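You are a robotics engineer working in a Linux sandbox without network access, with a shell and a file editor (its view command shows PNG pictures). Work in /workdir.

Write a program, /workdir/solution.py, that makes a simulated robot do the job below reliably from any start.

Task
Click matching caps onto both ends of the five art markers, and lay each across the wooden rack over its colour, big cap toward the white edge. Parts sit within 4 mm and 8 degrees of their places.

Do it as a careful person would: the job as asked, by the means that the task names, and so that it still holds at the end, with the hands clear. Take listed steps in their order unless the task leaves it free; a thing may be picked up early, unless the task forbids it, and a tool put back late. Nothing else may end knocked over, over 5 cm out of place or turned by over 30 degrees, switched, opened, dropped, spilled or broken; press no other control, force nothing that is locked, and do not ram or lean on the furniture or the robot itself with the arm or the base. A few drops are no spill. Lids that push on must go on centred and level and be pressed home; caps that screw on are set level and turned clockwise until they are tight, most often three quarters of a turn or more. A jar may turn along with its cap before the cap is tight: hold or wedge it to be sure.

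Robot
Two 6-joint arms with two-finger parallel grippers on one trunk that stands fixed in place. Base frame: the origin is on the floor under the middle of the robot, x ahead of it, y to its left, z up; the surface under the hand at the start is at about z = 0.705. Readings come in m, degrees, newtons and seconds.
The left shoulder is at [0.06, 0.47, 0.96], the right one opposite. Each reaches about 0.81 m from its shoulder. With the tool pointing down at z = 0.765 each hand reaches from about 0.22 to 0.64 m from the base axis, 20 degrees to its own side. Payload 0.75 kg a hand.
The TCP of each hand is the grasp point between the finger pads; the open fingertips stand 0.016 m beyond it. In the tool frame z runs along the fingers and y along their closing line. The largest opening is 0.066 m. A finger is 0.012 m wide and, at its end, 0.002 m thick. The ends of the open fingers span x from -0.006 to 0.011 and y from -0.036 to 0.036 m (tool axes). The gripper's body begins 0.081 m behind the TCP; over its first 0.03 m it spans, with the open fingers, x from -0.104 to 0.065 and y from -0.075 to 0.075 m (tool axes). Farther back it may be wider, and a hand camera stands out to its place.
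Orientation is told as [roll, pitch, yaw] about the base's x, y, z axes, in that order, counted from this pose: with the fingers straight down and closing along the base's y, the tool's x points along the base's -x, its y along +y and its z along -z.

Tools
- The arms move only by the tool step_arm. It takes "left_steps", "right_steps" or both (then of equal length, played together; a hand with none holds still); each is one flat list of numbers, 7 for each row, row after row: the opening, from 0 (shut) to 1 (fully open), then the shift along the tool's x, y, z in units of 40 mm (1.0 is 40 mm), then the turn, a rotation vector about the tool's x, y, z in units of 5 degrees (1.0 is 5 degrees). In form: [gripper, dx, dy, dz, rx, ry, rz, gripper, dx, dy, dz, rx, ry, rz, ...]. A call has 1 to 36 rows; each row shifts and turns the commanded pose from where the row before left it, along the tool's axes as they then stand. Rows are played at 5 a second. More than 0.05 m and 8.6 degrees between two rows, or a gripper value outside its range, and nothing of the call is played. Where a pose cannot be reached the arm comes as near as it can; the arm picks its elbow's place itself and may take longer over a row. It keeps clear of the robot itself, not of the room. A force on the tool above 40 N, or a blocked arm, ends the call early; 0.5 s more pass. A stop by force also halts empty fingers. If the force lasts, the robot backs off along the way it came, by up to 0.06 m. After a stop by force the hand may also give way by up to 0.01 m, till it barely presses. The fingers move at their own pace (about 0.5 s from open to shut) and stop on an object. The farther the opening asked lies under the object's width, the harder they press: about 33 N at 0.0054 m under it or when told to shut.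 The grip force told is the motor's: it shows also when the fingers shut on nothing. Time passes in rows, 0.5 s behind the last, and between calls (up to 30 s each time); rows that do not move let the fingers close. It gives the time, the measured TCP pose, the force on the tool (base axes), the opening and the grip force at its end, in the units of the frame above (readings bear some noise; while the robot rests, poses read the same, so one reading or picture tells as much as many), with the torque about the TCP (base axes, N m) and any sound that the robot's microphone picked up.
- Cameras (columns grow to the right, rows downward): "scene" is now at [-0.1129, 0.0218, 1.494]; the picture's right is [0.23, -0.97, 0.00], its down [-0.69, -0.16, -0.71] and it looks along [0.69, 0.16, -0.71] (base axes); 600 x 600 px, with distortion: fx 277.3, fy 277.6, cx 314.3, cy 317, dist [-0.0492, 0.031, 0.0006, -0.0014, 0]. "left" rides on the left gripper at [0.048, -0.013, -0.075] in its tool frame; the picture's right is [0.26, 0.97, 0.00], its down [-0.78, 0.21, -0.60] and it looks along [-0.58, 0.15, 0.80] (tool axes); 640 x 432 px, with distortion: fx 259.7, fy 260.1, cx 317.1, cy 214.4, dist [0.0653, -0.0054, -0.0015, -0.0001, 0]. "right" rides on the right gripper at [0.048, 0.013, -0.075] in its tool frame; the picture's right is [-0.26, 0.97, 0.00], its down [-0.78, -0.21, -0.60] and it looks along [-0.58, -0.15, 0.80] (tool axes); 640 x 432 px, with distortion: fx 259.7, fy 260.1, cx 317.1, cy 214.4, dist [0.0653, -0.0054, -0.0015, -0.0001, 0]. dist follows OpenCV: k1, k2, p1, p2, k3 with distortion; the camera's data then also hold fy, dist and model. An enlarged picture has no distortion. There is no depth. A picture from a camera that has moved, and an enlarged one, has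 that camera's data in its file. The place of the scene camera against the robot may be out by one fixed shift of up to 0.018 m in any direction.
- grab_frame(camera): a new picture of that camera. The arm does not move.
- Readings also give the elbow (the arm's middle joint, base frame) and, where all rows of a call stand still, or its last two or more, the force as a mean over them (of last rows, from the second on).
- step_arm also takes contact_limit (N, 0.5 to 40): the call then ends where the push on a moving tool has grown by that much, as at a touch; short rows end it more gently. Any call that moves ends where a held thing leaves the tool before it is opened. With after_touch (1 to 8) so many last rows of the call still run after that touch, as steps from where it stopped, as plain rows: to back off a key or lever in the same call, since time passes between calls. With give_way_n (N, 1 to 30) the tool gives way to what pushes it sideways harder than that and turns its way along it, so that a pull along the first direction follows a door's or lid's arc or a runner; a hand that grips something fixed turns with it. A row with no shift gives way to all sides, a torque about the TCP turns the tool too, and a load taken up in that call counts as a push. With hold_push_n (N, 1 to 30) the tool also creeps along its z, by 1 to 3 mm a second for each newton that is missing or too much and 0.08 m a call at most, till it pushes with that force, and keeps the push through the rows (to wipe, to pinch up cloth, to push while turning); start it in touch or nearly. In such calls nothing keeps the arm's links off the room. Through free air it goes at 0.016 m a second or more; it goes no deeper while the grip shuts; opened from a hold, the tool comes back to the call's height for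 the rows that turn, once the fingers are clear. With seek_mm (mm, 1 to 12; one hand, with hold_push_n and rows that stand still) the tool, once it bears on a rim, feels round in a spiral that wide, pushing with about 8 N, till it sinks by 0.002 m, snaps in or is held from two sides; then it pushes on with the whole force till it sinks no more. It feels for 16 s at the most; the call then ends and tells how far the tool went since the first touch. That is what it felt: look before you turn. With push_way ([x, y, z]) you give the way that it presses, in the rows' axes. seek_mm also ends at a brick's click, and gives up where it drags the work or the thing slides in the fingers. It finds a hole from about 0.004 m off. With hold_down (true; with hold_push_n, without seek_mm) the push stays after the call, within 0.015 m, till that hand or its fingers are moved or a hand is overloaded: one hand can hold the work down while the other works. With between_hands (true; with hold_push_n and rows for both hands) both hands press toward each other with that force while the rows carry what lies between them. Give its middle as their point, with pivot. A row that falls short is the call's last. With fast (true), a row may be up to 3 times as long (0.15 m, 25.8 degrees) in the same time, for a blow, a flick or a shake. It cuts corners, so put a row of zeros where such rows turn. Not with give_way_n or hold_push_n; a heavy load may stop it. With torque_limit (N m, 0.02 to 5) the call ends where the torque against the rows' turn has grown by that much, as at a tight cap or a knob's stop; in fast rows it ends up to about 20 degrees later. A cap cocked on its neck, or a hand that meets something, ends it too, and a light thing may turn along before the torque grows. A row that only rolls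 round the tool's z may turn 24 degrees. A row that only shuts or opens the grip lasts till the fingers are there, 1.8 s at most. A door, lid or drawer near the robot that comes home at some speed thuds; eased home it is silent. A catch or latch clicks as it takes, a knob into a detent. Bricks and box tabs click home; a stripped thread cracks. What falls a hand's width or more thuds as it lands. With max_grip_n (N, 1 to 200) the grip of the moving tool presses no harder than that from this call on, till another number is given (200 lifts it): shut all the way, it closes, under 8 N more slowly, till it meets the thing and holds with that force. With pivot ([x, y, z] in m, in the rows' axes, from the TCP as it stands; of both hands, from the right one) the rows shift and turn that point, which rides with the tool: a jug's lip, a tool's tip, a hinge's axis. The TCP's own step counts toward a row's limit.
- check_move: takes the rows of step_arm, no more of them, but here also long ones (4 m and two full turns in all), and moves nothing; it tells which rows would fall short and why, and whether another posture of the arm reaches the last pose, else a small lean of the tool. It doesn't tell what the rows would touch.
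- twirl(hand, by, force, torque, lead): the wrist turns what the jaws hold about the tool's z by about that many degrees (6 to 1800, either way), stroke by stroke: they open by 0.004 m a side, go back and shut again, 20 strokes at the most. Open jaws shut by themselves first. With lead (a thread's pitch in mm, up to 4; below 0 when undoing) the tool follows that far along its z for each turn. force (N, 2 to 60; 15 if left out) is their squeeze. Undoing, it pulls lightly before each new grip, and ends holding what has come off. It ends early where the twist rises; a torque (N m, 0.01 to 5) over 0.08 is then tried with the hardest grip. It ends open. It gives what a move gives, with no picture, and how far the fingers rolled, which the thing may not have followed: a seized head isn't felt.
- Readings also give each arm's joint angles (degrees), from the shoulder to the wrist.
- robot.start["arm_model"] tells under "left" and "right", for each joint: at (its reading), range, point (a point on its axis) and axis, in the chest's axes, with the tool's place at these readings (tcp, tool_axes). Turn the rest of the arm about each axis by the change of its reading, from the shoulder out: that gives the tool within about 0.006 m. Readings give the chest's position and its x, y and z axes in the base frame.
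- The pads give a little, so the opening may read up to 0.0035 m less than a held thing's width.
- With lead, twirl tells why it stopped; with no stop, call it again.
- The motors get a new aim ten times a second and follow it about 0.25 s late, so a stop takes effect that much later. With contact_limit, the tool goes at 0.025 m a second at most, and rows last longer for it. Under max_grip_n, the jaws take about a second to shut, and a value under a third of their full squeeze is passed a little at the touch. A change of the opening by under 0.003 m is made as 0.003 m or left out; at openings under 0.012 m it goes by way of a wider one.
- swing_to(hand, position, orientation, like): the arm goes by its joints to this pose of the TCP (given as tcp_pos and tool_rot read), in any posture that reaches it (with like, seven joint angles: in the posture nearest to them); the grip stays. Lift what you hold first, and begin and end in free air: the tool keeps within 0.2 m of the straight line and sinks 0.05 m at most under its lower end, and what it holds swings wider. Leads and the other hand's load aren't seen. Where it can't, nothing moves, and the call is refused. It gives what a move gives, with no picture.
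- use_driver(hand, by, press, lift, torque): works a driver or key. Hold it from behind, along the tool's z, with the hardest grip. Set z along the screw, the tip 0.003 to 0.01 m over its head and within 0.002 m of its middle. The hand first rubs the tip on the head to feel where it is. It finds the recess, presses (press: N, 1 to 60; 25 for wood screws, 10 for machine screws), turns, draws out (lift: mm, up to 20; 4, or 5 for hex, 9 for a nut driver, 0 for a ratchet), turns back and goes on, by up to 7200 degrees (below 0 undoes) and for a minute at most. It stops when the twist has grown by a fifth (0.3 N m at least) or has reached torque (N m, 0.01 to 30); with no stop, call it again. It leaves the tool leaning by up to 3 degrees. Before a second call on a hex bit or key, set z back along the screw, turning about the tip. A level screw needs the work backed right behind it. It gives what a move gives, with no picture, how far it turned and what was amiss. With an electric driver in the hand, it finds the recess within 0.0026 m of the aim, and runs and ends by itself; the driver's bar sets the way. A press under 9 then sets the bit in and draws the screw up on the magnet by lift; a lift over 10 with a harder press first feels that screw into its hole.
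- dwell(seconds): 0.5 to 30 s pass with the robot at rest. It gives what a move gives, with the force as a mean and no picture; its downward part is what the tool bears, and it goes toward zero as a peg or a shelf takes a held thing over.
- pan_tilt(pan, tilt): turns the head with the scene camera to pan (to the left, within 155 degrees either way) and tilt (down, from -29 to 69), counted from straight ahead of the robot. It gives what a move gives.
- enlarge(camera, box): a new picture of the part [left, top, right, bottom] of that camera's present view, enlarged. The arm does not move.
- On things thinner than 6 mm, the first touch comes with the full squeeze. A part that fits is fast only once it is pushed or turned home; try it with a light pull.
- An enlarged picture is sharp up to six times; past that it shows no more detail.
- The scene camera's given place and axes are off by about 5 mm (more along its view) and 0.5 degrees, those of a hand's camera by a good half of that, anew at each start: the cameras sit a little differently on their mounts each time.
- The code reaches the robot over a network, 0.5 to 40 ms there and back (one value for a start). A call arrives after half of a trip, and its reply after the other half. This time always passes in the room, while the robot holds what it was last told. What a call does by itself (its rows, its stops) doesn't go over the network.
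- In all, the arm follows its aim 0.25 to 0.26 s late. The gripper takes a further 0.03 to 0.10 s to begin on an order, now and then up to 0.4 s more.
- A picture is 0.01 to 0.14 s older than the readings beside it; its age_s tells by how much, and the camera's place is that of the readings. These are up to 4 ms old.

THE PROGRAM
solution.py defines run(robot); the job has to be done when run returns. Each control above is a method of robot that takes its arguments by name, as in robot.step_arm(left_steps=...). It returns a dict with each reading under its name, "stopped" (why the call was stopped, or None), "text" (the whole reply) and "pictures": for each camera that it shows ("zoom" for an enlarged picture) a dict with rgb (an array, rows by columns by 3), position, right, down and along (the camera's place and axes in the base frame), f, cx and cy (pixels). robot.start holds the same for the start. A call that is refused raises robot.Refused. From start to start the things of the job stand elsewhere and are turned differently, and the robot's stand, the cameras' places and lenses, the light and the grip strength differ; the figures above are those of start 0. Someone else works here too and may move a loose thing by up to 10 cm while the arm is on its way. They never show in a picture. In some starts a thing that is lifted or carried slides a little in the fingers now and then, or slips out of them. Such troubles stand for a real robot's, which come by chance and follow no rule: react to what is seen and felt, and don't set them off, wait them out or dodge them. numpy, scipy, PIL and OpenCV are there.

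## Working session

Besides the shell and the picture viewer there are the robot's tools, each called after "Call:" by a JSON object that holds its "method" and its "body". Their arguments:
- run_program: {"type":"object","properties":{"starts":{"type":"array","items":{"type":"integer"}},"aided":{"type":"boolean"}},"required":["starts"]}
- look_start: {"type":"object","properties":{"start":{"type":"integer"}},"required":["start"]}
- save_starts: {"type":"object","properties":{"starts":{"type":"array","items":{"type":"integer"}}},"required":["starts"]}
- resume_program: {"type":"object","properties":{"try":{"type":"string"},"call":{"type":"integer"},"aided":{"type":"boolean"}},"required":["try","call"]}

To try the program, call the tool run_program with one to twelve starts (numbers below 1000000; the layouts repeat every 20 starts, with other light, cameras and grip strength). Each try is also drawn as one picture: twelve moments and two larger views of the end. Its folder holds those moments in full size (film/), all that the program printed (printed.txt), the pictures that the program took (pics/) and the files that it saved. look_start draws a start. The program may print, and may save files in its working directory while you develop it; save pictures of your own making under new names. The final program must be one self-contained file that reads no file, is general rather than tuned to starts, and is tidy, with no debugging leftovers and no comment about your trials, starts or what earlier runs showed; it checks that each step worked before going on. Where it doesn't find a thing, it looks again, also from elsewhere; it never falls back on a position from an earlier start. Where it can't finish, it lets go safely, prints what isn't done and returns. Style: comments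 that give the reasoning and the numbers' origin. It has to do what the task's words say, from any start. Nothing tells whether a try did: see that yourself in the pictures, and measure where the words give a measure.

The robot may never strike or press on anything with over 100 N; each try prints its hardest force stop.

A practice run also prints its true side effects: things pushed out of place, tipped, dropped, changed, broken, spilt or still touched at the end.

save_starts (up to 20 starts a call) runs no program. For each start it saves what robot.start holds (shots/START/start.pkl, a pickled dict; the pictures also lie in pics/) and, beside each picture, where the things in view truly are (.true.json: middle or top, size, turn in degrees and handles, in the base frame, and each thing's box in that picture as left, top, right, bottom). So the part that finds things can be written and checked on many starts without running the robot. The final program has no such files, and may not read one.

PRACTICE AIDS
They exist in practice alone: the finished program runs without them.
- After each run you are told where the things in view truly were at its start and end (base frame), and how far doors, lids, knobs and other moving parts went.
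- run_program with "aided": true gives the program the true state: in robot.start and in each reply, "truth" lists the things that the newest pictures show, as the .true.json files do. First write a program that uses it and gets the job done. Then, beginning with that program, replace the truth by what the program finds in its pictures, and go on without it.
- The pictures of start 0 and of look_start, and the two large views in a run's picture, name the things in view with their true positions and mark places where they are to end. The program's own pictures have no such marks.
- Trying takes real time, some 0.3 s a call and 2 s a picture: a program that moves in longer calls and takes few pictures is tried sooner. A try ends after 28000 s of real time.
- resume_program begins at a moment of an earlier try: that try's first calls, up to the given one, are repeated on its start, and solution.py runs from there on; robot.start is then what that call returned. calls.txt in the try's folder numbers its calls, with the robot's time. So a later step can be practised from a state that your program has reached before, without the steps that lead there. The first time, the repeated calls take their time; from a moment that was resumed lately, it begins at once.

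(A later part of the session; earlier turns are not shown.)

Call:
{"method": "run_program", "body": {"starts": [17,9,0,1,2,4], "aided": true}}

```text
start 17: the program ran to its end; ended at 4474 s after 2603 calls; force stops 0; side effects: none; picture: runs/028_start17/film.png
truly, at the start (base frame, m): wooden marker rack middle [0.569, -0.089, 0.726], turned -21.0 degrees; red art marker middle [0.523, 0.15, 0.721], turned 101.0 degrees; yellow art marker middle [0.432, 0.145, 0.721], turned 110.0 degrees; green art marker middle [0.371, 0.129, 0.721], turned 102.0 degrees; blue art marker middle [0.58, 0.136, 0.721], turned 108.0 degrees; purple art marker middle [0.478, 0.125, 0.721], turned 106.0 degrees; big red art marker cap middle [0.474, -0.228, 0.722], turned 111.0 degrees; small red art marker cap middle [0.415, -0.336, 0.721], turned 107.0 degrees; big yellow art marker cap middle [0.368, -0.234, 0.722], turned 101.0 degrees; small yellow art marker cap middle [0.573, -0.34, 0.721], turned 84.0 degrees; big green art marker cap middle [0.576, -0.232, 0.722], turned 114.0 degrees; small green art marker cap middle [0.472, -0.345, 0.721], turned 88.0 degrees; big blue art marker cap middle [0.426, -0.248, 0.722], turned 120.0 degrees; small blue art marker cap middle [0.518, -0.33, 0.721], turned 102.0 degrees; big purple art marker cap middle [0.519, -0.243, 0.722], turned 97.0 degrees; small purple art marker cap middle [0.371, -0.343, 0.721], turned 92.0 degrees
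truly, at the end (base frame, m): wooden marker rack middle [0.573, -0.083, 0.726], turned -21.0 degrees; red art marker middle [0.601, -0.025, 0.738], turned 69.0 degrees; yellow art marker middle [0.591, -0.055, 0.738], turned 69.0 degrees; green art marker middle [0.581, -0.086, 0.738], turned 69.0 degrees; blue art marker middle [0.57, -0.116, 0.738], turned 69.0 degrees; purple art marker middle [0.557, -0.145, 0.738], turned 69.0 degrees; big red art marker cap middle [0.646, -0.042, 0.738], turned -111.0 degrees; small red art marker cap middle [0.531, 0.003, 0.738], turned -112.0 degrees; big yellow art marker cap middle [0.635, -0.073, 0.738], turned -111.0 degrees; small yellow art marker cap middle [0.521, -0.028, 0.738], turned 69.0 degrees; big green art marker cap middle [0.625, -0.103, 0.738], turned 69.0 degrees; small green art marker cap middle [0.511, -0.058, 0.738], turned -111.0 degrees; big blue art marker cap middle [0.614, -0.133, 0.738], turned -111.0 degrees; small blue art marker cap middle [0.5, -0.088, 0.738], turned -112.0 degrees; big purple art marker cap middle [0.601, -0.162, 0.738], turned 69.0 degrees; small purple art marker cap middle [0.487, -0.118, 0.738], turned -111.0 degrees
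the rack is not where it was: looking again
the rack is nowhere to be seen: looking again
the rack is not where it was: looking again
the rack is nowhere to be seen: looking again
the yellow marker is not where it was: looking again
the red marker is not where it was: looking again
the rack is not where it was: looking again
the rack is nowhere to be seen: looking again
todo ['blue marker'] []

start 9: the program ran to its end; ended at 1109 s after 751 calls; force stops 0; side effects: none; picture: runs/028_start9/film.png
truly, at the start (base frame, m): wooden marker rack middle [0.527, 0.07, 0.725], turned 78.0 degrees; red art marker middle [0.422, 0.245, 0.721], turned 106.0 degrees; yellow art marker middle [0.331, 0.24, 0.721], turned 115.0 degrees; green art marker middle [0.27, 0.225, 0.721], turned 107.0 degrees; blue art marker middle [0.479, 0.23, 0.721], turned 113.0 degrees; purple art marker middle [0.377, 0.22, 0.721], turned 111.0 degrees; big red art marker cap middle [0.37, -0.133, 0.722], turned 118.0 degrees; small red art marker cap middle [0.31, -0.241, 0.721], turned 107.0 degrees; big yellow art marker cap middle [0.264, -0.138, 0.722], turned 108.0 degrees; small yellow art marker cap middle [0.468, -0.245, 0.721], turned 84.0 degrees; big green art marker cap middle [0.472, -0.138, 0.722], turned 121.0 degrees; small green art marker cap middle [0.367, -0.25, 0.721], turned 88.0 degrees; big blue art marker cap middle [0.322, -0.153, 0.722], turned 126.0 degrees; small blue art marker cap middle [0.413, -0.235, 0.721], turned 102.0 degrees; big purple art marker cap middle [0.415, -0.148, 0.722], turned 104.0 degrees; small purple art marker cap middle [0.266, -0.247, 0.721], turned 92.0 degrees
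truly, at the end (base frame, m): wooden marker rack middle [0.527, 0.07, 0.725], turned 79.0 degrees; red art marker middle [0.467, 0.09, 0.743], turned -18.0 degrees; yellow art marker middle [0.498, 0.083, 0.74], turned -24.0 degrees; green art marker middle [0.529, 0.076, 0.737], turned -35.0 degrees; blue art marker middle [0.561, 0.071, 0.734], turned -15.0 degrees; purple art marker middle [0.592, 0.064, 0.731], turned 169.0 degrees; big red art marker cap middle [0.477, 0.137, 0.742], turned 169.0 degrees; small red art marker cap middle [0.452, 0.016, 0.744], turned -11.0 degrees; big yellow art marker cap middle [0.508, 0.13, 0.739], turned 169.0 degrees; small yellow art marker cap middle [0.483, 0.009, 0.741], turned -11.0 degrees; big green art marker cap middle [0.539, 0.123, 0.736], turned 169.0 degrees; small green art marker cap middle [0.515, 0.003, 0.739], turned -11.0 degrees; big blue art marker cap middle [0.57, 0.118, 0.733], turned 169.0 degrees; small blue art marker cap middle [0.546, -0.003, 0.735], turned -11.0 degrees; big purple art marker cap middle [0.602, 0.111, 0.73], turned 164.0 degrees; small purple art marker cap middle [0.577, -0.009, 0.733], turned -14.0 degrees
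todo [] []

start 0: the program ran to its end; ended at 4248 s after 2668 calls; force stops 0; side effects: none; picture: runs/028_start0/film.png
truly, at the start (base frame, m): wooden marker rack middle [0.455, 0.094, 0.726], turned 7.0 degrees; red art marker middle [0.472, 0.295, 0.721], turned 92.0 degrees; yellow art marker middle [0.381, 0.29, 0.721], turned 101.0 degrees; green art marker middle [0.32, 0.275, 0.721], turned 93.0 degrees; blue art marker middle [0.529, 0.28, 0.721], turned 99.0 degrees; purple art marker middle [0.427, 0.27, 0.721], turned 97.0 degrees; big red art marker cap middle [0.42, -0.083, 0.722], turned 101.0 degrees; small red art marker cap middle [0.36, -0.191, 0.721], turned 105.0 degrees; big yellow art marker cap middle [0.314, -0.088, 0.722], turned 90.0 degrees; small yellow art marker cap middle [0.518, -0.195, 0.721], turned 82.0 degrees; big green art marker cap middle [0.523, -0.088, 0.722], turned 105.0 degrees; small green art marker cap middle [0.417, -0.2, 0.721], turned 86.0 degrees; big blue art marker cap middle [0.372, -0.102, 0.722], turned 111.0 degrees; small blue art marker cap middle [0.463, -0.185, 0.721], turned 100.0 degrees; big purple art marker cap middle [0.465, -0.098, 0.722], turned 86.0 degrees; small purple art marker cap middle [0.316, -0.197, 0.721], turned 90.0 degrees
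truly, at the end (base frame, m): wooden marker rack middle [0.457, 0.091, 0.726], turned 7.0 degrees; red art marker middle [0.312, -0.01, 0.722], turned -169.0 degrees; yellow art marker middle [0.46, 0.124, 0.738], turned -83.0 degrees; green art marker middle [0.465, 0.092, 0.738], turned -83.0 degrees; blue art marker middle [0.469, 0.061, 0.738], turned -83.0 degrees; purple art marker middle [0.47, 0.028, 0.738], turned -83.0 degrees; big red art marker cap middle [0.311, -0.058, 0.722], turned -1.0 degrees; small red art marker cap middle [0.314, 0.065, 0.721], turned 179.0 degrees; big yellow art marker cap middle [0.508, 0.13, 0.738], turned 97.0 degrees; small yellow art marker cap middle [0.386, 0.114, 0.738], turned -83.0 degrees; big green art marker cap middle [0.512, 0.098, 0.738], turned 97.0 degrees; small green art marker cap middle [0.39, 0.083, 0.738], turned -83.0 degrees; big blue art marker cap middle [0.517, 0.067, 0.738], turned 97.0 degrees; small blue art marker cap middle [0.395, 0.051, 0.738], turned -83.0 degrees; big purple art marker cap middle [0.517, 0.035, 0.738], turned 97.0 degrees; small purple art marker cap middle [0.396, 0.019, 0.738], turned -83.0 degrees
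the left hand does not get to its place: looking again
the rack is not where it was: looking again
the rack is not where it was: looking again
the rack is not where it was: looking again
the rack is not where it was: looking again
the rack is not where it was: looking again
todo ['red marker'] []

start 1: the program ran to its end; ended at 1811 s after 1158 calls; force stops 0; side effects: none; picture: runs/028_start1/film.png
truly, at the start (base frame, m): wooden marker rack middle [0.544, 0.035, 0.726], turned 7.0 degrees; red art marker middle [0.527, 0.222, 0.721], turned 97.0 degrees; yellow art marker middle [0.437, 0.218, 0.721], turned 106.0 degrees; green art marker middle [0.375, 0.203, 0.721], turned 98.0 degrees; blue art marker middle [0.585, 0.207, 0.721], turned 104.0 degrees; purple art marker middle [0.482, 0.198, 0.721], turned 102.0 degrees; big red art marker cap middle [0.473, -0.155, 0.722], turned 107.0 degrees; small red art marker cap middle [0.413, -0.262, 0.721], turned 105.0 degrees; big yellow art marker cap middle [0.367, -0.16, 0.722], turned 96.0 degrees; small yellow art marker cap middle [0.571, -0.268, 0.721], turned 82.0 degrees; big green art marker cap middle [0.576, -0.161, 0.722], turned 110.0 degrees; small green art marker cap middle [0.47, -0.272, 0.721], turned 86.0 degrees; big blue art marker cap middle [0.425, -0.174, 0.722], turned 116.0 degrees; small blue art marker cap middle [0.516, -0.258, 0.721], turned 100.0 degrees; big purple art marker cap middle [0.518, -0.17, 0.722], turned 92.0 degrees; small purple art marker cap middle [0.369, -0.269, 0.721], turned 90.0 degrees
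truly, at the end (base frame, m): wooden marker rack middle [0.544, 0.035, 0.726], turned 7.0 degrees; red art marker middle [0.543, 0.1, 0.738], turned -83.0 degrees; yellow art marker middle [0.543, 0.067, 0.738], turned -83.0 degrees; green art marker middle [0.547, 0.036, 0.738], turned -83.0 degrees; blue art marker middle [0.549, 0.004, 0.738], turned 97.0 degrees; purple art marker middle [0.552, -0.028, 0.738], turned 97.0 degrees; big red art marker cap middle [0.59, 0.106, 0.738], turned 97.0 degrees; small red art marker cap middle [0.468, 0.09, 0.738], turned -83.0 degrees; big yellow art marker cap middle [0.59, 0.073, 0.738], turned 97.0 degrees; small yellow art marker cap middle [0.468, 0.058, 0.738], turned -83.0 degrees; big green art marker cap middle [0.595, 0.042, 0.738], turned 97.0 degrees; small green art marker cap middle [0.473, 0.026, 0.738], turned -83.0 degrees; big blue art marker cap middle [0.597, 0.01, 0.738], turned -83.0 degrees; small blue art marker cap middle [0.475, -0.006, 0.738], turned 97.0 degrees; big purple art marker cap middle [0.6, -0.022, 0.738], turned -83.0 degrees; small purple art marker cap middle [0.478, -0.038, 0.738], turned 97.0 degrees
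todo [] []

start 2: the program ran to its end; ended at 1081 s after 720 calls; force stops 0; side effects: none; picture: runs/028_start2/film.png
truly, at the start (base frame, m): wooden marker rack middle [0.545, 0.159, 0.726], turned -4.0 degrees; red art marker middle [0.472, 0.345, 0.721], turned 104.0 degrees; yellow art marker middle [0.381, 0.34, 0.721], turned 113.0 degrees; green art marker middle [0.32, 0.325, 0.721], turned 105.0 degrees; blue art marker middle [0.529, 0.33, 0.721], turned 111.0 degrees; purple art marker middle [0.427, 0.32, 0.721], turned 109.0 degrees; big red art marker cap middle [0.42, -0.033, 0.722], turned 116.0 degrees; small red art marker cap middle [0.36, -0.141, 0.721], turned 107.0 degrees; big yellow art marker cap middle [0.314, -0.038, 0.722], turned 106.0 degrees; small yellow art marker cap middle [0.518, -0.145, 0.721], turned 83.0 degrees; big green art marker cap middle [0.523, -0.038, 0.722], turned 118.0 degrees; small green art marker cap middle [0.417, -0.15, 0.721], turned 88.0 degrees; big blue art marker cap middle [0.372, -0.052, 0.722], turned 124.0 degrees; small blue art marker cap middle [0.463, -0.135, 0.721], turned 102.0 degrees; big purple art marker cap middle [0.465, -0.048, 0.722], turned 102.0 degrees; small purple art marker cap middle [0.316, -0.147, 0.721], turned 92.0 degrees
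truly, at the end (base frame, m): wooden marker rack middle [0.545, 0.159, 0.726], turned -4.0 degrees; red art marker middle [0.557, 0.222, 0.738], turned 96.0 degrees; yellow art marker middle [0.555, 0.19, 0.738], turned 87.0 degrees; green art marker middle [0.553, 0.158, 0.738], turned -124.0 degrees; blue art marker middle [0.55, 0.126, 0.738], turned -94.0 degrees; purple art marker middle [0.549, 0.094, 0.738], turned 177.0 degrees; big red art marker cap middle [0.604, 0.219, 0.738], turned 86.0 degrees; small red art marker cap middle [0.482, 0.227, 0.738], turned -94.0 degrees; big yellow art marker cap middle [0.603, 0.187, 0.738], turned 86.0 degrees; small yellow art marker cap middle [0.48, 0.195, 0.738], turned -94.0 degrees; big green art marker cap middle [0.601, 0.155, 0.738], turned 86.0 degrees; small green art marker cap middle [0.478, 0.163, 0.738], turned -94.0 degrees; big blue art marker cap middle [0.598, 0.123, 0.738], turned 86.0 degrees; small blue art marker cap middle [0.475, 0.131, 0.738], turned -94.0 degrees; big purple art marker cap middle [0.597, 0.091, 0.738], turned 86.0 degrees; small purple art marker cap middle [0.474, 0.099, 0.738], turned -94.0 degrees
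todo [] []

start 4: the program ran to its end; ended at 1153 s after 790 calls; force stops 0; side effects: none; picture: runs/028_start4/film.png
truly, at the start (base frame, m): wooden marker rack middle [0.491, 0.025, 0.726], turned 84.0 degrees; red art marker middle [0.52, 0.266, 0.721], turned 90.0 degrees; yellow art marker middle [0.429, 0.262, 0.721], turned 100.0 degrees; green art marker middle [0.368, 0.247, 0.721], turned 91.0 degrees; blue art marker middle [0.577, 0.251, 0.721], turned 98.0 degrees; purple art marker middle [0.475, 0.241, 0.721], turned 96.0 degrees; big red art marker cap middle [0.466, -0.111, 0.722], turned 99.0 degrees; small red art marker cap middle [0.406, -0.219, 0.721], turned 105.0 degrees; big yellow art marker cap middle [0.36, -0.116, 0.722], turned 88.0 degrees; small yellow art marker cap middle [0.564, -0.224, 0.721], turned 82.0 degrees; big green art marker cap middle [0.569, -0.117, 0.722], turned 103.0 degrees; small green art marker cap middle [0.463, -0.229, 0.721], turned 86.0 degrees; big blue art marker cap middle [0.418, -0.131, 0.722], turned 109.0 degrees; small blue art marker cap middle [0.509, -0.214, 0.721], turned 100.0 degrees; big purple art marker cap middle [0.511, -0.126, 0.722], turned 84.0 degrees; small purple art marker cap middle [0.362, -0.225, 0.721], turned 90.0 degrees
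truly, at the end (base frame, m): wooden marker rack middle [0.492, 0.025, 0.726], turned 84.0 degrees; red art marker middle [0.429, 0.04, 0.738], turned -6.0 degrees; yellow art marker middle [0.461, 0.036, 0.738], turned 174.0 degrees; green art marker middle [0.492, 0.031, 0.738], turned -29.0 degrees; blue art marker middle [0.524, 0.028, 0.738], turned 174.0 degrees; purple art marker middle [0.556, 0.026, 0.738], turned 174.0 degrees; big red art marker cap middle [0.434, 0.088, 0.738], turned 174.0 degrees; small red art marker cap middle [0.421, -0.034, 0.738], turned -6.0 degrees; big yellow art marker cap middle [0.466, 0.083, 0.738], turned 174.0 degrees; small yellow art marker cap middle [0.453, -0.039, 0.738], turned -6.0 degrees; big green art marker cap middle [0.498, 0.079, 0.738], turned 174.0 degrees; small green art marker cap middle [0.485, -0.043, 0.738], turned -6.0 degrees; big blue art marker cap middle [0.529, 0.075, 0.738], turned -6.0 degrees; small blue art marker cap middle [0.516, -0.047, 0.738], turned 174.0 degrees; big purple art marker cap middle [0.561, 0.074, 0.738], turned 174.0 degrees; small purple art marker cap middle [0.548, -0.049, 0.738], turned -6.0 degrees
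todo [] []
```

```bash
cd /workdir && python3 ev.py 028 2>&1 | cut -c1-170 | head -120
```

```text
028_start0
  163 l strain 0.2 roll -5 tilt 15 gx 2 rack [0. 0. 0.] [('purple', [-1.5, -0.1, 12.0, 0.0, 122.9])]
  309 l strain 0.1 roll -5 tilt 6 gx 3 rack [0. 0. 0.] [('blue', [-1.5, 0.1, 12.0, 0.0, 122.9])]
  442 l strain 0.0 roll 0 tilt 0 gx 2 rack [0. 0. 0.] [('green', [-1.6, 0.4, 12.0, 0.0, 122.9])]
  646 l strain 0.0 roll 0 tilt 2 gx 2 rack [0. 0. 0.] [('yellow', [-1.7, 0.1, 12.0, -0.5, 122.8])]
  784 l strain 0.0 roll 0 tilt 0 gx 2 rack [0. 0. 0.] [('red', [-0.9, -0.3, 12.0, 0.0, 122.9])]
  820 l strain 0.1 roll -5 tilt 15 gx 2 rack [0. 0. 0.] [('purple', [-2.5, -0.5, 12.0, -0.5, 122.8])]
  852 l strain 0.1 roll -5 tilt 10 gx 4 rack [0. 0. 0.] [('purple', [-2.5, -0.0, 12.0, 0.0, 122.9])]
  885 l strain 0.1 roll -5 tilt 15 gx 3 rack [0. 0. 0.] [('purple', [-1.5, -0.1, 12.0, 0.0, 122.9])]
  917 l strain 0.0 roll 0 tilt 10 gx 3 rack [0. 0. 0.] [('blue', [-1.5, 0.1, 12.0, 0.0, 122.9])]
  950 l strain 0.0 roll 0 tilt 5 gx 3 rack [0. 0. 0.] [('blue', [-1.5, 0.1, 12.0, 0.0, 122.9])]
  985 l strain 0.0 roll 0 tilt 4 gx 2 rack [0. 0. 0.] [('blue', [-1.5, 0.1, 12.0, 0.0, 122.9])]
  1023 l strain 0.0 roll 0 tilt 0 gx 2 rack [0. 0. 0.] [('green', [-1.6, 0.4, 12.0, 0.0, 122.9])]
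  1057 l strain 0.0 roll 0 tilt 0 gx 3 rack [0. 0. 0.] [('green', [0.4, 0.1, 12.0, 0.0, 122.9])]
  1089 l strain 0.1 roll 0 tilt 5 gx 1 rack [0. 0. 0.] [('blue', [-0.5, -0.0, 12.0, 0.0, 122.9])]
  1124 l strain 0.0 roll 0 tilt 0 gx 1 rack [0. 0. 0.] [('green', [-1.7, -0.2, 12.0, 0.5, 123.0])]
  1158 l strain 0.0 roll 0 tilt 0 gx 3 rack [0. 0. 0.] [('green', [-1.6, 0.4, 12.0, 0.0, 122.9])]
  1191 l strain 0.0 roll 0 tilt -1 gx 3 rack [0. 0. 0.] [('yellow', [-1.7, 0.1, 12.0, 0.5, 123.0])]
  1226 l strain 0.0 roll 0 tilt -1 gx 2 rack [0. 0. 0.] [('yellow', [-0.8, -0.5, 12.0, 0.0, 122.9])]
  1262 l strain 0.0 roll 0 tilt -1 gx 3 rack [0. 0. 0.] [('yellow', [-1.7, 0.6, 12.0, 0.0, 122.9])]
  1298 l strain 0.0 roll 0 tilt -1 gx 3 rack [0. 0. 0.] [('yellow', [-1.7, 0.1, 12.0, 0.5, 123.0])]
  1351 l strain 0.0 roll 0 tilt 1 gx 2 rack [0. 0. 0.] [('red', [-1.9, -0.1, 12.0, 0.0, 122.9])]
  1387 l strain 0.0 roll 0 tilt 1 gx 2 rack [0. 0. 0.] [('green', [-0.2, -0.3, 12.0, 0.4, 124.0])]
  1423 l strain 0.0 roll 0 tilt -0 gx 2 rack [0. 0. 0.] [('red', [-0.9, -0.3, 12.0, 0.0, 122.9])]
  1463 r strain 0.1 roll 0 tilt 10 gx 63 rack [0. 0. 0.] [('purple', [-3.4, 0.1, 12.0, 0.0, 122.9])]
  1500 l strain 0.0 roll 0 tilt -1 gx 2 rack [0. 0. 0.] [('red', [-0.8, 0.2, 12.0, 0.5, 123.0])]
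  1535 l strain 0.1 roll 0 tilt 5 gx 3 rack [0. 0. 0.] [('blue', [-1.5, 0.1, 12.0, 0.0, 122.9])]
  1581 l strain 0.0 roll 0 tilt 10 gx 1 rack [0. 0. 0.] [('blue', [-0.5, -0.0, 12.0, 0.0, 122.9])]
  1614 l strain 0.0 roll 0 tilt 10 gx 1 rack [0. 0. 0.] [('blue', [0.4, -0.6, 12.0, 0.5, 123.0])]
  1650 l strain 0.0 roll 0 tilt 10 gx 2 rack [0. 1. 0.] [('blue', [-0.6, -0.5, 12.0, 0.5, 123.0])]
  1686 l strain 0.0 roll 0 tilt 10 gx 1 rack [0. 0. 0.] [('blue', [0.5, -0.1, 12.0, 0.0, 122.9])]
  1722 l strain 0.0 roll 0 tilt 1 gx 2 rack [0. 0. 0.] [('green', [-0.7, -0.8, 12.0, 0.0, 122.9])]
  1789 l strain 0.2 roll -5 tilt 15 gx 4 rack [0. 0. 0.] [('purple', [-5.5, -0.2, 12.0, 0.5, 123.0])]
  1834 l strain 0.0 roll 0 tilt 0 gx 2 rack [0. 0. 0.] [('green', [0.4, 0.1, 12.0, 0.0, 122.9])]
  1870 l strain 0.0 roll 0 tilt 0 gx 0 rack [0. 0. 0.] [('green', [0.3, -0.4, 12.0, 0.5, 123.0])]
  1907 l strain 0.0 roll 0 tilt 0 gx 1 rack [0. 0. 0.] [('green', [0.4, 0.1, 12.0, 0.0, 122.9])]
  1943 l strain 0.0 roll 0 tilt 10 gx 1 rack [0. 0. 0.] [('blue', [0.4, -0.6, 12.0, 0.5, 123.0])]
  1977 l strain 0.0 roll 0 tilt -1 gx 2 rack [0. 0. 0.] [('yellow', [-0.7, -0.0, 12.0, 0.5, 123.0])]
  2011 l strain 0.0 roll 0 tilt -2 gx 2 rack [0. 0. 0.] [('yellow', [0.3, 0.4, 12.0, 0.0, 122.9])]
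  2056 l strain 0.1 roll -5 tilt 20 gx 5 rack [0. 0. 0.] [('purple', [-5.4, 0.3, 12.0, 0.0, 122.9])]
  2096 l strain 0.0 roll 0 tilt -1 gx 1 rack [0. 0. 0.] [('red', [-1.9, -0.1, 12.0, 0.0, 122.9])]
  2131 l strain 0.1 roll -5 tilt 5 gx 2 rack [0. 0. 0.] [('blue', [0.5, 0.3, 12.0, 0.5, 123.0])]
  2170 l strain 0.0 roll 0 tilt -2 gx 2 rack [0. 0. 0.] [('yellow', [0.2, -0.1, 12.0, 0.5, 123.0])]
  2205 l strain 0.0 roll 0 tilt -2 gx 2 rack [0. 0. 0.] [('yellow', [0.2, -0.1, 12.0, 0.5, 123.0])]
  2245 l strain 0.0 roll 0 tilt -1 gx 2 rack [0. 0. 0.] [('yellow', [0.2, -0.1, 12.0, 0.5, 123.0])]
  2278 l strain 0.0 roll 0 tilt -1 gx 2 rack [0. 0. 0.] [('red', [-0.8, 0.2, 12.0, 0.5, 123.0])]
  2318 l strain 0.0 roll 0 tilt -1 gx 2 rack [0. 0. 0.] [('red', [-0.8, 0.2, 12.0, 0.5, 123.0])]
  2355 l strain 0.0 roll 0 tilt -1 gx 1 rack [0. 0. 0.] [('red', [-0.7, 0.5, 12.0, -0.5, 123.0])]
  2388 l strain 0.0 roll 0 tilt -1 gx 2 rack [0. 0. 0.] [('red', [-0.9, -0.8, 12.0, 0.5, 123.0])]
  2427 l strain 0.0 roll 0 tilt 5 gx 2 rack [0. 0. 0.] [('green', [0.3, -0.4, 12.0, 0.5, 123.0])]
  2461 l strain 0.0 roll 0 tilt 5 gx 2 rack [0. 0. 0.] [('green', [-0.7, -0.3, 12.0, 0.5, 123.0])]
  2490 l strain 0.0 roll 0 tilt -2 gx 1 rack [0. 0. 0.] [('yellow', [0.2, -0.1, 12.0, 0.5, 123.0])]
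  2520 l strain 0.2 roll -5 tilt 19 gx 5 rack [0. 0. 0.] [('purple', [-2.5, -0.5, 12.0, 0.5, 123.0])]
  2564 l strain 0.0 roll 0 tilt -2 gx 2 rack [0. 0. 0.] [('yellow', [-1.7, 0.1, 12.0, 0.5, 123.0])]
  2599 l strain 0.0 roll 0 tilt -2 gx 1 rack [0. 0. 0.] [('red', [-1.8, 0.3, 12.0, 0.5, 123.0])]
  end {'red': [-146.9, -131.7, -98.4], 'yellow': [-0.7, -0.0, 0.5], 'green': [-0.6, 0.2, 0.0], 'blue': [0.5, 0.3, 0.5], 'purple': [-2.9, 0.5, 0.5]}
028_start1
  145 r strain 0.3 roll 5 tilt 16 gx 60 rack [0. 0. 0.] [('purple', [1.1, 0.0, 12.0, 0.4, 124.0])]
  325 r strain 0.7 roll 5 tilt 23 gx 58 rack [0. 0. 0.] [('blue', [-0.5, -0.0, 12.0, 0.0, 122.9])]
  468 l strain 1.1 roll -10 tilt 26 gx 4 rack [0. 0. 0.] [('green', [2.4, -0.1, 12.0, 0.0, 122.9])]
  503 l strain 0.3 roll -5 tilt 15 gx 60 rack [0. 0. 0.] [('green', [-1.6, 0.4, 12.0, 0.0, 122.9])]
  640 l strain 0.5 roll -10 tilt 16 gx 2 rack [0. 0. 0.] [('yellow', [0.3, 0.4, 12.0, 0.0, 122.9])]
  777 l strain 0.1 roll -5 tilt 12 gx 2 rack [0. 0. 0.] [('red', [-1.8, 0.3, 12.0, 0.5, 123.0])]
  809 r strain 0.1 roll 5 tilt 22 gx 56 rack [0. 0. 0.] [('purple', [-2.5, -0.0, 12.0, 0.0, 122.9])]
  843 r strain 0.1 roll 5 tilt 20 gx 59 rack [0. 0. 0.] [('purple', [-2.5, -0.0, 12.0, 0.0, 122.9])]
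  883 r strain 0.0 roll 0 tilt 21 gx 58 rack [0. 0. 0.] [('purple', [-6.4, 0.5, 12.0, 0.0, 122.9])]
  922 r strain 0.0 roll 0 tilt 20 gx 60 rack [0. 0. 0.] [('purple', [-7.5, 0.1, 12.0, 0.5, 123.0])]
  961 r strain 0.2 roll 5 tilt 25 gx 57 rack [0. 0. 0.] [('blue', [-6.6, 0.2, 12.0, 0.5, 123.0])]
  997 l strain 0.2 roll -5 tilt 15 gx 60 rack [0. 0. 0.] [('green', [-4.6, 0.2, 12.0, 0.5, 123.0])]
  1035 l strain 0.2 roll -5 tilt 19 gx 2 rack [0. 0. 0.] [('yellow', [0.2, -0.1, 12.0, 0.5, 123.0])]
  1070 l strain 0.2 roll -5 tilt 20 gx 4 rack [0. 0. 0.] [('yellow', [1.2, -0.8, 12.0, 0.0, 122.9])]
  1102 l strain 0.2 roll -5 tilt 20 gx 1 rack [0. 0. 0.] [('yellow', [-3.7, 0.3, 12.0, 0.5, 123.0])]
  1137 l strain 0.2 roll -5 tilt 20 gx 1 rack [0. 0. 0.] [('yellow', [-5.8, 0.1, 12.0, 0.0, 122.9])]
  end {'red': [-1.8, 0.3, 0.5], 'yellow': [-5.8, 0.1, 0.0], 'green': [-4.6, 0.2, 0.5], 'blue': [-6.6, 0.2, 0.5], 'purple': [-7.5, 0.1, 0.5]}
028_start17
  143 r strain 0.0 roll 0 tilt -2 gx 63 rack [0. 0. 0.] [('purple', [0.3, 0.5, 12.0, 0.5, 122.8])]
  285 r strain 0.1 roll 5 tilt 3 gx 63 rack [0. 0. 0.] [('blue', [-0.1, 0.4, 12.0, 0.5, 122.8])]
  423 r strain 0.4 roll 5 tilt 17 gx 59 rack [0. 0. 0.] [('green', [-0.6, 0.3, 12.0, 0.5, 122.8])]
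  569 r strain 2.1 roll 10 tilt 15 gx 61 rack [0. 0. 0.] [('yellow', [-1.6, 0.1, 12.0, 0.7, 123.7])]
  715 r strain 7.2 roll 15 tilt 19 gx 61 rack [0. 0. 0.] [('red', [1.6, 0.4, 12.0, 0.5, 122.8])]
  755 r strain 0.1 roll 0 tilt 5 gx 2 rack [0. 0. 0.] [('purple', [0.5, -0.0, 12.0, 0.1, 123.1])]
  884 l strain 0.5 roll -5 tilt 28 gx 55 rack [0. 0. 0.] [('red', [-5.9, 0.2, 12.0, 0.1, 123.1])]
  1006 l strain 0.8 roll -5 tilt 29 gx 56 rack [0. 0. 0.] [('red', [-0.5, 0.2, 12.0, 0.1, 123.1])]
  1040 r strain 0.2 roll 5 tilt 20 gx 2 rack [0. 0. 0.] [('blue', [-2.2, 0.2, 12.0, 0.1, 123.1])]
  1072 r strain 0.4 roll 5 tilt 17 gx 60 rack [0. 0. 0.] [('green', [-1.4, -0.5, 12.0, 0.1, 123.1])]
  1105 r strain 0.1 roll 5 tilt 5 gx 2 rack [0. 0. 0.] [('purple', [-0.9, -0.5, 12.0, -0.1, 122.2])]
  1135 r strain 0.2 roll 5 tilt 18 gx 1 rack [0. 0. 0.] [('blue', [0.0, -0.1, 12.0, 0.1, 123.1])]
  1168 r strain 0.2 roll 5 tilt 15 gx 1 rack [0. 0. 0.] [('blue', [-3.3, 0.3, 12.0, -0.4, 123.5])]
  1200 r strain 0.2 roll 5 tilt 15 gx 3 rack [0. 0. 0.] [('blue', [-4.1, -0.6, 12.0, 0.1, 123.1])]
  1266 l strain 0.6 roll -5 tilt 28 gx 55 rack [0. 0. 0.] [('red', [-4.6, -0.3, 12.0, 0.1, 123.1])]
  1303 r strain 0.5 roll 10 tilt 12 gx 61 rack [0. 0. 0.] [('green', [-4.5, -0.6, 12.0, 0.1, 123.1])]
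  1338 l strain 1.0 roll -5 tilt 33 gx 53 rack [0. 0. 0.] [('yellow', [-4.5, -0.5, 12.0, -0.1, 122.2])]
  1374 r strain 0.5 roll 10 tilt 13 gx 60 rack [0. 0. 0.] [('green', [-3.6, -0.2, 12.0, 0.1, 123.1])]
  1409 r strain 0.5 roll 10 tilt 13 gx 60 rack [0. 0. 0.] [('green', [-4.7, -0.1, 12.0, -0.4, 123.5])]
  1492 l strain 0.3 roll -5 tilt 29 gx 55 rack [0. 0. 0.] [('red', [-7.9, -0.0, 12.0, -0.4, 123.5])]
  1528 r strain 1.5 roll 15 tilt 13 gx 62 rack [0. 0. 0.] [('yellow', [-7.9, -0.1, 12.0, -0.5, 122.6])]
  1562 r strain 1.5 roll 15 tilt 14 gx 61 rack [0. 0. 0.] [('yellow', [-3.0, -0.4, 12.0, -0.4, 123.5])]
  1601 r strain 0.0 roll 0 tilt 1 gx 62 rack [0. 0. 0.] [('purple', [-6.9, -0.2, 12.0, -0.4, 123.5])]
  1683 r strain 0.2 roll 5 tilt 15 gx 2 rack [0. 0. 0.] [('blue', [-0.6, 0.2, 12.0, -0.5, 122.6])]
  1715 r strain 0.2 roll 5 tilt 15 gx 2 rack [0. 0. 0.] [('blue', [-1.1, 0.1, 12.0, -0.4, 123.5])]
  1747 r strain 0.2 roll 5 tilt 15 gx 1 rack [ 0. -1.  0.] [('blue', [-6.0, 0.3, 12.0, -0.5, 122.6])]
  1870 l strain 0.5 roll -5 tilt 30 gx 54 rack [0. 0. 0.] [('red', [-2.1, 0.1, 12.0, -0.5, 122.6])]
  1906 r strain 0.5 roll 10 tilt 13 gx 61 rack [0. 0. 0.] [('green', [0.7, -0.2, 12.0, -0.4, 123.5])]
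  1937 r strain 0.3 roll 5 tilt 20 gx 3 rack [0. 0. 0.] [('blue', [-2.0, -0.3, 12.0, -0.4, 123.5])]
  1970 l strain 1.6 roll -5 tilt 33 gx 53 rack [ 0. -1.  0.] [('yellow', [0.7, -0.1, 12.0, -0.5, 122.6])]
  2003 r strain 0.2 roll 5 tilt 5 gx 3 rack [0. 0. 0.] [('purple', [-2.0, -0.4, 12.0, -0.5, 122.6])]
  2033 r strain 0.3 roll 5 tilt 17 gx 2 rack [0. 0. 0.] [('blue', [-0.6, 0.2, 12.0, -0.5, 122.6])]
  2068 r strain 0.5 roll 10 tilt 13 gx 59 rack [0. 0. 0.] [('green', [-1.1, 0.2, 12.0, -0.5, 122.6])]
  2099 r strain 0.6 roll 10 tilt 15 gx 60 rack [0. 0. 0.] [('green', [-0.6, 0.4, 12.0, -0.4, 123.5])]
  2138 r strain 2.4 roll 10 tilt 14 gx 60 rack [0. 0. 0.] [('yellow', [1.1, 0.1, 12.0, -0.4, 123.5])]
  2174 r strain 0.2 roll 5 tilt 4 gx 62 rack [0. 0. 0.] [('blue', [-1.1, 0.1, 12.0, -0.4, 123.5])]
  2208 r strain 0.6 roll 5 tilt 14 gx 60 rack [0. 0. 0.] [('green', [-1.1, 0.2, 12.0, -0.5, 122.6])]
  2242 r strain 0.5 roll 10 tilt 13 gx 60 rack [0. 0. 0.] [('green', [-1.1, 0.2, 12.0, -0.5, 122.6])]
  2278 r strain 2.2 roll 15 tilt 19 gx 60 rack [0. 0. 0.] [('yellow', [-1.1, 0.3, 12.0, -0.4, 123.5])]
  2313 r strain 0.1 roll 5 tilt 5 gx 0 rack [0. 0. 0.] [('purple', [-1.1, -0.1, 12.0, -0.5, 122.6])]
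  2345 r strain 1.6 roll 15 tilt 15 gx 60 rack [0. 0. 0.] [('yellow', [-1.6, 0.1, 12.0, -0.5, 122.6])]
  2377 l strain 0.9 roll -5 tilt 34 gx 51 rack [0. 0. 0.] [('yellow', [-3.8, 0.4, 12.0, -0.5, 122.6])]
  2437 l strain 1.0 roll -10 tilt 30 gx 55 rack [0. 0. 0.] [('red', [1.6, 0.4, 12.0, -0.4, 123.5])]
  2475 r strain 0.1 roll 5 tilt 9 gx 61 rack [0. 0. 0.] [('blue', [0.3, 0.6, 12.0, -0.5, 122.6])]
  2509 l strain 0.5 roll -5 tilt 29 gx 54 rack [0. 0. 0.] [('red', [-2.9, 0.8, 12.0, -0.4, 123.5])]
```

```bash
cd /workdir && cat lg.sh; grep -E "misfit|PRINT|sight rack|locate rack|same rack" runs/028_start0/out.txt | cut -c1-190 | head -90
```

```text
#!/bin/bash
# lg.sh run from to [all]
f=runs/$1/out.txt; pat='\] (advance|obs|press|mouth|same|settle|watch|CHECK|fingers|meet|level)'; [ -n "$4" ] && pat="$4"
awk -v a=${2:-0} -v b=${3:-99999} '{n=substr($1,2,length($1)-2)+0; if(n>=a&&n<=b)print}' $f | grep -v -E "$pat" | sed -e 's/  */ /g' -e 's/\[ /[/g' | cut -c1-${W:-200}
[6] locate rack [0.84] True [447.92  91.36 724.  ] moved None
[9] same rack [0.89] True [448.75  91.73 724.01] moved [0.21 0.04 0.   0.01 0.24 0.01]
[9] misfit [inf inf inf inf inf]
[148] sight rack 0.55 [ 0.03  0.   -0.03 -0.11 -0.29  0.13]
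[155] PRINT the left hand does not get to its place: looking again
[163] same rack [0.79] True [448.64  91.9  724.01] moved [ 0.1   0.18  0.01 -0.15  0.21 -0.21]
[163] misfit [inf inf inf inf inf]
[167] sight rack 0.56 [ 0.13 -0.08 -0.21 -0.09 -0.22  0.15]
[181] same rack [0.89] True [449.04  91.86 724.02] moved [ 0.54 -0.07  0.01  0.05  0.73  0.05]
[181] misfit [ inf  inf  inf  inf 0.13]
[316] sight rack 0.52 [ 0.1  -0.13  0.32  0.75  0.52 -0.02]
[330] same rack [0.9] True [449.18  91.93 724.03] moved [0.69 0.06 0.01 0.01 0.89 0.  ]
[330] misfit [ inf  inf  inf 0.05 0.17]
[449] sight rack 0.5 [ 0.28 -0.12  0.79  1.23 -0.1   0.08]
[466] same rack [0.89] True [449.44  92.01 724.03] moved [ 0.91  0.04  0.02 -0.02  1.23 -0.01]
[466] misfit [ inf  inf 0.14 0.07 0.17]
[653] sight rack 0.41 [ 0.21  0.43  1.4   0.42 -0.04  0.21]
[669] same rack [0.85] True [449.48  92.04 724.04] moved [ 0.93  0.02  0.02 -0.03  1.29  0.01]
[669] misfit [ inf 0.12 0.12 0.04 0.15]
[790] sight rack 0.31 [0.46 1.19 2.54 0.1  0.26 0.11]
[805] same rack [0.85] True [445.5   91.58 724.06] moved [-2.98  0.05  0.03 -0.12 -3.9   0.02]
[805] misfit [0.98 1.   6.79 6.84 6.18]
[824] sight rack 0.3 [ 1.03  0.2   0.51  0.86  0.96 -0.02]
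[838] same rack [0.73] True [444.72  91.23 724.03] moved [-0.82 -0.25  0.02 -0.51 -1.36 -0.27]
[838] misfit [0.1  6.47 5.22 5.01 5.8 ]
[856] sight rack 0.34 [ 0.33  0.16 -1.1  -0.07  1.67  0.13]
[871] same rack [0.69] True [445.04  91.42 724.06] moved [0.34 0.16 0.01 1.03 0.22 0.66]
[871] misfit [7.   3.68 4.04 3.59 4.94]
[889] sight rack 0.33 [ 0.42  0.11 -1.11 -0.81  1.45 -0.37]
[903] same rack [0.66] True [445.16  90.61 724.06] moved [ 0.01 -0.83  0.    0.   -0.07  0.06]
[903] misfit [4.39 2.14 3.37 2.69 5.29]
[921] sight rack 0.28 [ 0.65 -0.   -1.41 -0.17  2.12 -0.01]
[935] same rack [0.69] True [444.73  90.37 724.02] moved [-0.45 -0.18  0.01 -0.35 -0.83 -0.15]
[935] misfit [2.8  6.61 3.2  5.97 3.3 ]
[954] sight rack 0.29 [ 0.48 -0.06 -1.13  0.75  2.59 -0.12]
[968] same rack [0.69] True [444.88  89.59 724.03] moved [ 0.04 -0.79  0.    0.11  0.06  0.07]
[968] misfit [7.11 4.07 2.89 6.37 2.08]
[989] sight rack 0.34 [ 0.58 -0.29 -1.16 -0.01  3.19  0.18]
[1005] same rack [0.81] True [446.69  88.73 724.21] moved [ 1.68 -1.1   0.01 -0.12  2.53 -0.02]
[1005] misfit [3.91 1.53 6.72 0.65 5.04]
[1027] sight rack 0.34 [ 1.06  0.07 -0.72 -0.48  1.3   0.15]
[1042] same rack [0.79] True [446.16  88.9  724.2 ] moved [-0.5   0.24  0.02 -0.08 -0.7  -0.02]
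[1042] misfit [1.93 6.15 6.53 0.77 3.06]
[1061] sight rack 0.34 [ 1.15 -0.48 -0.11 -0.1   1.9   0.13]
[1075] same rack [0.76] True [445.81  86.78 724.17] moved [-0.63 -2.05  0.01  0.03 -1.23  0.05]
[1075] misfit [0.15 3.86 6.52 5.18 1.95]
[1093] sight rack 0.33 [ 0.07  0.21 -0.82 -0.03  2.67  0.63]
[1107] same rack [0.76] True [446.43  85.54 724.22] moved [ 0.45 -1.31  0.01  0.27  0.42  0.19]
[1107] misfit [0.18 2.17 4.81 5.67 0.75]
[1128] sight rack 0.4 [ 0.48  0.18  0.11 -0.48  2.27  0.51]
[1143] same rack [0.79] True [446.47  85.21 724.24] moved [-0.01 -0.33  0.02 -0.47 -0.16 -0.21]
[1143] misfit [0.13 6.4  5.88 3.89 5.42]
[1162] sight rack 0.3 [ 0.05  0.44 -1.53  0.05  1.44  0.61]
[1176] same rack [0.69] True [445.53  86.46 724.17] moved [-0.76  1.36  0.01  0.01 -1.26 -0.08]
[1176] misfit [7.16 4.01 6.1  3.25 3.6 ]
[1195] sight rack 0.27 [ 0.89  0.06 -1.11  1.09  2.08  0.11]
[1210] same rack [0.66] True [445.14  86.3  724.13] moved [-0.41 -0.11  0.01 -0.38 -0.74 -0.23]
[1210] misfit [4.74 6.47 4.73 2.78 2.53]
[1230] sight rack 0.28 [ 0.72  0.16 -0.99  2.13  3.61  0.38]
[1247] same rack [0.76] True [445.93  86.9  724.24] moved [0.86 0.49 0.   0.81 1.47 0.53]
[1247] misfit [2.74 5.73 3.61 5.23 5.41]
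[1266] sight rack 0.26 [ 0.8  -0.13 -0.91 -0.56  1.92  0.03]
[1283] same rack [0.71] True [445.23  86.99 724.19] moved [-0.67  0.19  0.02 -0.95 -1.14 -0.62]
[1283] misfit [7.12 5.6  3.35 4.25 3.55]
[1302] sight rack 0.28 [ 0.43  0.08 -0.69  1.37  1.81  0.29]
[1318] same rack [0.64] True [444.95  86.57 724.16] moved [-0.34 -0.39  0.01  0.17 -0.59  0.11]
[1318] misfit [5.01 5.46 3.26 3.47 2.62]
[1340] sight rack 0.18 [-0.19  0.45  0.37 -0.67  0.8   0.46]
[1342] sight rack 0.24 [ 0.43 -0.39 -1.17  0.66  3.54  1.6 ]
[1344] sight rack 0.12 [0.06 1.08 0.88 0.23 0.59 0.47]
[1344] PRINT the rack is not where it was: looking again
[1351] locate rack [0.44 0.07 0.11 0.1  0.69] True [451.19  87.47 724.01] moved [ 6.24  0.09 -0.95  0.52  8.61  0.2 ]
[1351] misfit [ inf 1.35 1.07 0.79 0.37]
[1355] sight rack 0.33 [ 0.5   0.33  1.35  0.   -0.4   0.34]
[1370] same rack [0.86] True [447.28  87.15 724.05] moved [-2.9   0.22  0.04 -0.11 -3.85  0.12]
[1370] misfit [0.15 0.71 5.57 0.81 0.49]
[1391] sight rack 0.44 [ 1.24 -0.09  0.24 -0.39  1.6   0.3 ]
[1407] same rack [0.85] True [446.87  86.27 724.04] moved [-0.53 -0.82  0.03  0.06 -0.81  0.05]
[1407] misfit [6.3  4.99 5.5  5.58 0.67]
[1427] sight rack 0.24 [ 1.43  0.91  1.8  -2.18  1.24  0.27]
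[1429] sight rack 0.34 [ 1.15  0.09  0.7  -0.19  2.19  0.08]
[1447] locate rack [0.44 0.12 0.09 0.11 0.08] True [446.07  87.28 723.99] moved [-0.66  1.12  0.01  0.54 -0.97  0.2 ]
[1447] misfit [0.23 3.08 4.9  3.88 5.38]
[1467] sight rack 0.26 [ 0.19  0.27  1.21 -0.95  2.7  -1.23]
[1485] same rack [0.7] True [445.98  87.25 723.99] moved [-0.09 -0.02  0.01  0.01 -0.15  0.02]
[1485] misfit [6.02 1.79 4.21 3.   0.32]
[1504] sight rack 0.28 [ 1.62  0.85  0.45 -1.31  1.31 -0.03]
[1518] same rack [0.78] True [445.83  88.36 724.01] moved [ 0.01  1.11  0.01 -0.27  0.19 -0.09]
[1518] misfit [5.74 5.39 3.67 5.2  0.27]
[1539] sight rack 0.16 [ 0.16 -0.21 -0.78 -2.05  0.7  -0.45]
```

```bash
cd /workdir && cat pc.py; python3 pc.py 028_start0 m.png 2 1 790f 653f 803f 804f 2>&1 | tail -3; ls runs/028_start0/fits | sed -n 1,400p | tr '\n' ' ' | cut -c1-1500
```

```text
# pc.py run out cols scale n... : montage of the pictures taken at these calls
import sys,pickle,glob,cv2,numpy as np
run,out,cols,sc=sys.argv[1],sys.argv[2],int(sys.argv[3]),float(sys.argv[4])
calls=[l.split() for l in open(f'runs/{run}/calls.txt')]
pn=[int(c[0]) for c in calls if c[3] in('enlarge','grab_frame')]
F=sorted(glob.glob(f'runs/{run}/pics/*.png'),key=lambda f:int(f.split('/')[-1].split('_')[0]))
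F=[f for f in F if not f.split('/')[-1].startswith('000')]
def files():
    return dict(zip(pn,F[len(F)-len(pn):]))
if __name__=='__main__':
    M=files(); ims=[]
    for a in sys.argv[5:]:
        n=max(k for k in M if k<=int(a.rstrip('f')))
        im=cv2.imread(f'runs/{run}/fits/{n:03d}.jpg') if a.endswith('f') else cv2.imread(M[n])
        s=sc*432/im.shape[0]; im=cv2.resize(im,None,fx=s,fy=s,interpolation=cv2.INTER_AREA if s<1 else cv2.INTER_CUBIC); cv2.putText(im,str(n),(4,16),0,.55,(0,255,255),2); ims.append(im)
    w=max(i.shape[1] for i in ims); h=max(i.shape[0] for i in ims); R=-(-len(ims)//cols); o=np.zeros((R*h,cols*w,3),np.uint8)
    for k,i in enumerate(ims): o[k//cols*h:k//cols*h+i.shape[0],k%cols*w:k%cols*w+i.shape[1]]=i
    cv2.imwrite(out,o); print(len(F),len(pn))
    s=sc*432/im.shape[0]; im=cv2.resize(im,None,fx=s,fy=s,interpolation=cv2.INTER_AREA if s<1 else cv2.INTER_CUBIC); cv2.putText(im,str(n),(4,16),0,.55,(0,255,255),2); ims.append(im)
             ^^^^^^^^
AttributeError: 'NoneType' object has no attribute 'shape'
006.jpg 012.jpg 016.jpg 023.jpg 027.jpg 038.jpg 045.jpg 051.jpg 058.jpg 058_1.jpg 058_2.jpg 063.jpg 063_1.jpg 063_2.jpg 070.jpg 070_1.jpg 070_2.jpg 078.jpg 078_1.jpg 078_2.jpg 097.jpg 1009.jpg 1014.jpg 1023.jpg 1027.jpg 104.jpg 1046.jpg 1051.jpg 1057.jpg 1061.jpg 1079.jpg 1083.jpg 1089.jpg 1093.jpg 1111.jpg 1116.jpg 1124.jpg 1128.jpg 113.jpg 113_1.jpg 113_2.jpg 1147.jpg 1152.jpg 1158.jpg 1162.jpg 1180.jpg 1185.jpg 1191.jpg 1195.jpg 120.jpg 120_1.jpg 120_2.jpg 1214.jpg 1219.jpg 1226.jpg 1230.jpg 1251.jpg 1256.jpg 1262.jpg 1266.jpg 128.jpg 1287.jpg 128_1.jpg 128_2.jpg 1292.jpg 1298.jpg 1302.jpg 1322.jpg 1327.jpg 1336.jpg 1340.jpg 1342.jpg 1344.jpg 1355.jpg 1374.jpg 1379.jpg 1387.jpg 1391.jpg 1411.jpg 1416.jpg 1423.jpg 1427.jpg 1429.jpg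 1431.jpg 1451.jpg 1455.jpg 1463.jpg 1467.jpg 1469.jpg 148.jpg 1489.jpg 1494.jpg 1500.jpg 1504.jpg 1522.jpg 1526.jpg 1535.jpg 1539.jpg 1541.jpg 1543.jpg 1545.jpg 1569.jpg 1573.jpg 1581.jpg 1585.jpg 1603.jpg 1607.jpg 1614.jpg 1618.jpg 1638.jpg 1642.jpg 1650.jpg 1654.jpg 167.jpg 1676.jpg 1680.jpg 1686.jpg 1690.jpg 1709.jpg 1714.jpg 1722.jpg 1726.jpg 1746.jpg 1750.jpg 1757.jpg 1761.jpg 1763.jpg 1765.jpg 1777.jpg 1779.jpg 1781.jpg 1793.jpg 1795.jpg 1797.jpg 1799.jpg 1820.jpg 1825.jpg 1834.jpg 1838.jpg 185.jpg 1858.jpg 1863.jpg 1870.jpg 1874.jpg 1893.jpg 1898.jpg 1907.jpg 1911.jpg 1929.jpg 193.jpg 1933.jpg 1943.jpg 1947.jpg 1966.jpg 1971.jpg 1977.jpg 1981.jpg 1999.jpg 2004.jpg 201.jpg 2011.jpg 2015.jpg 2034.jpg 2040.jpg 2044.jpg 2046.jpg 2048.jpg 2060.
```

```bash
cd /workdir && python3 pc.py 028_start0 m.png 2 1.3 790f 653f 148f 804 2>&1 | tail -3
```

```text
573 573
```

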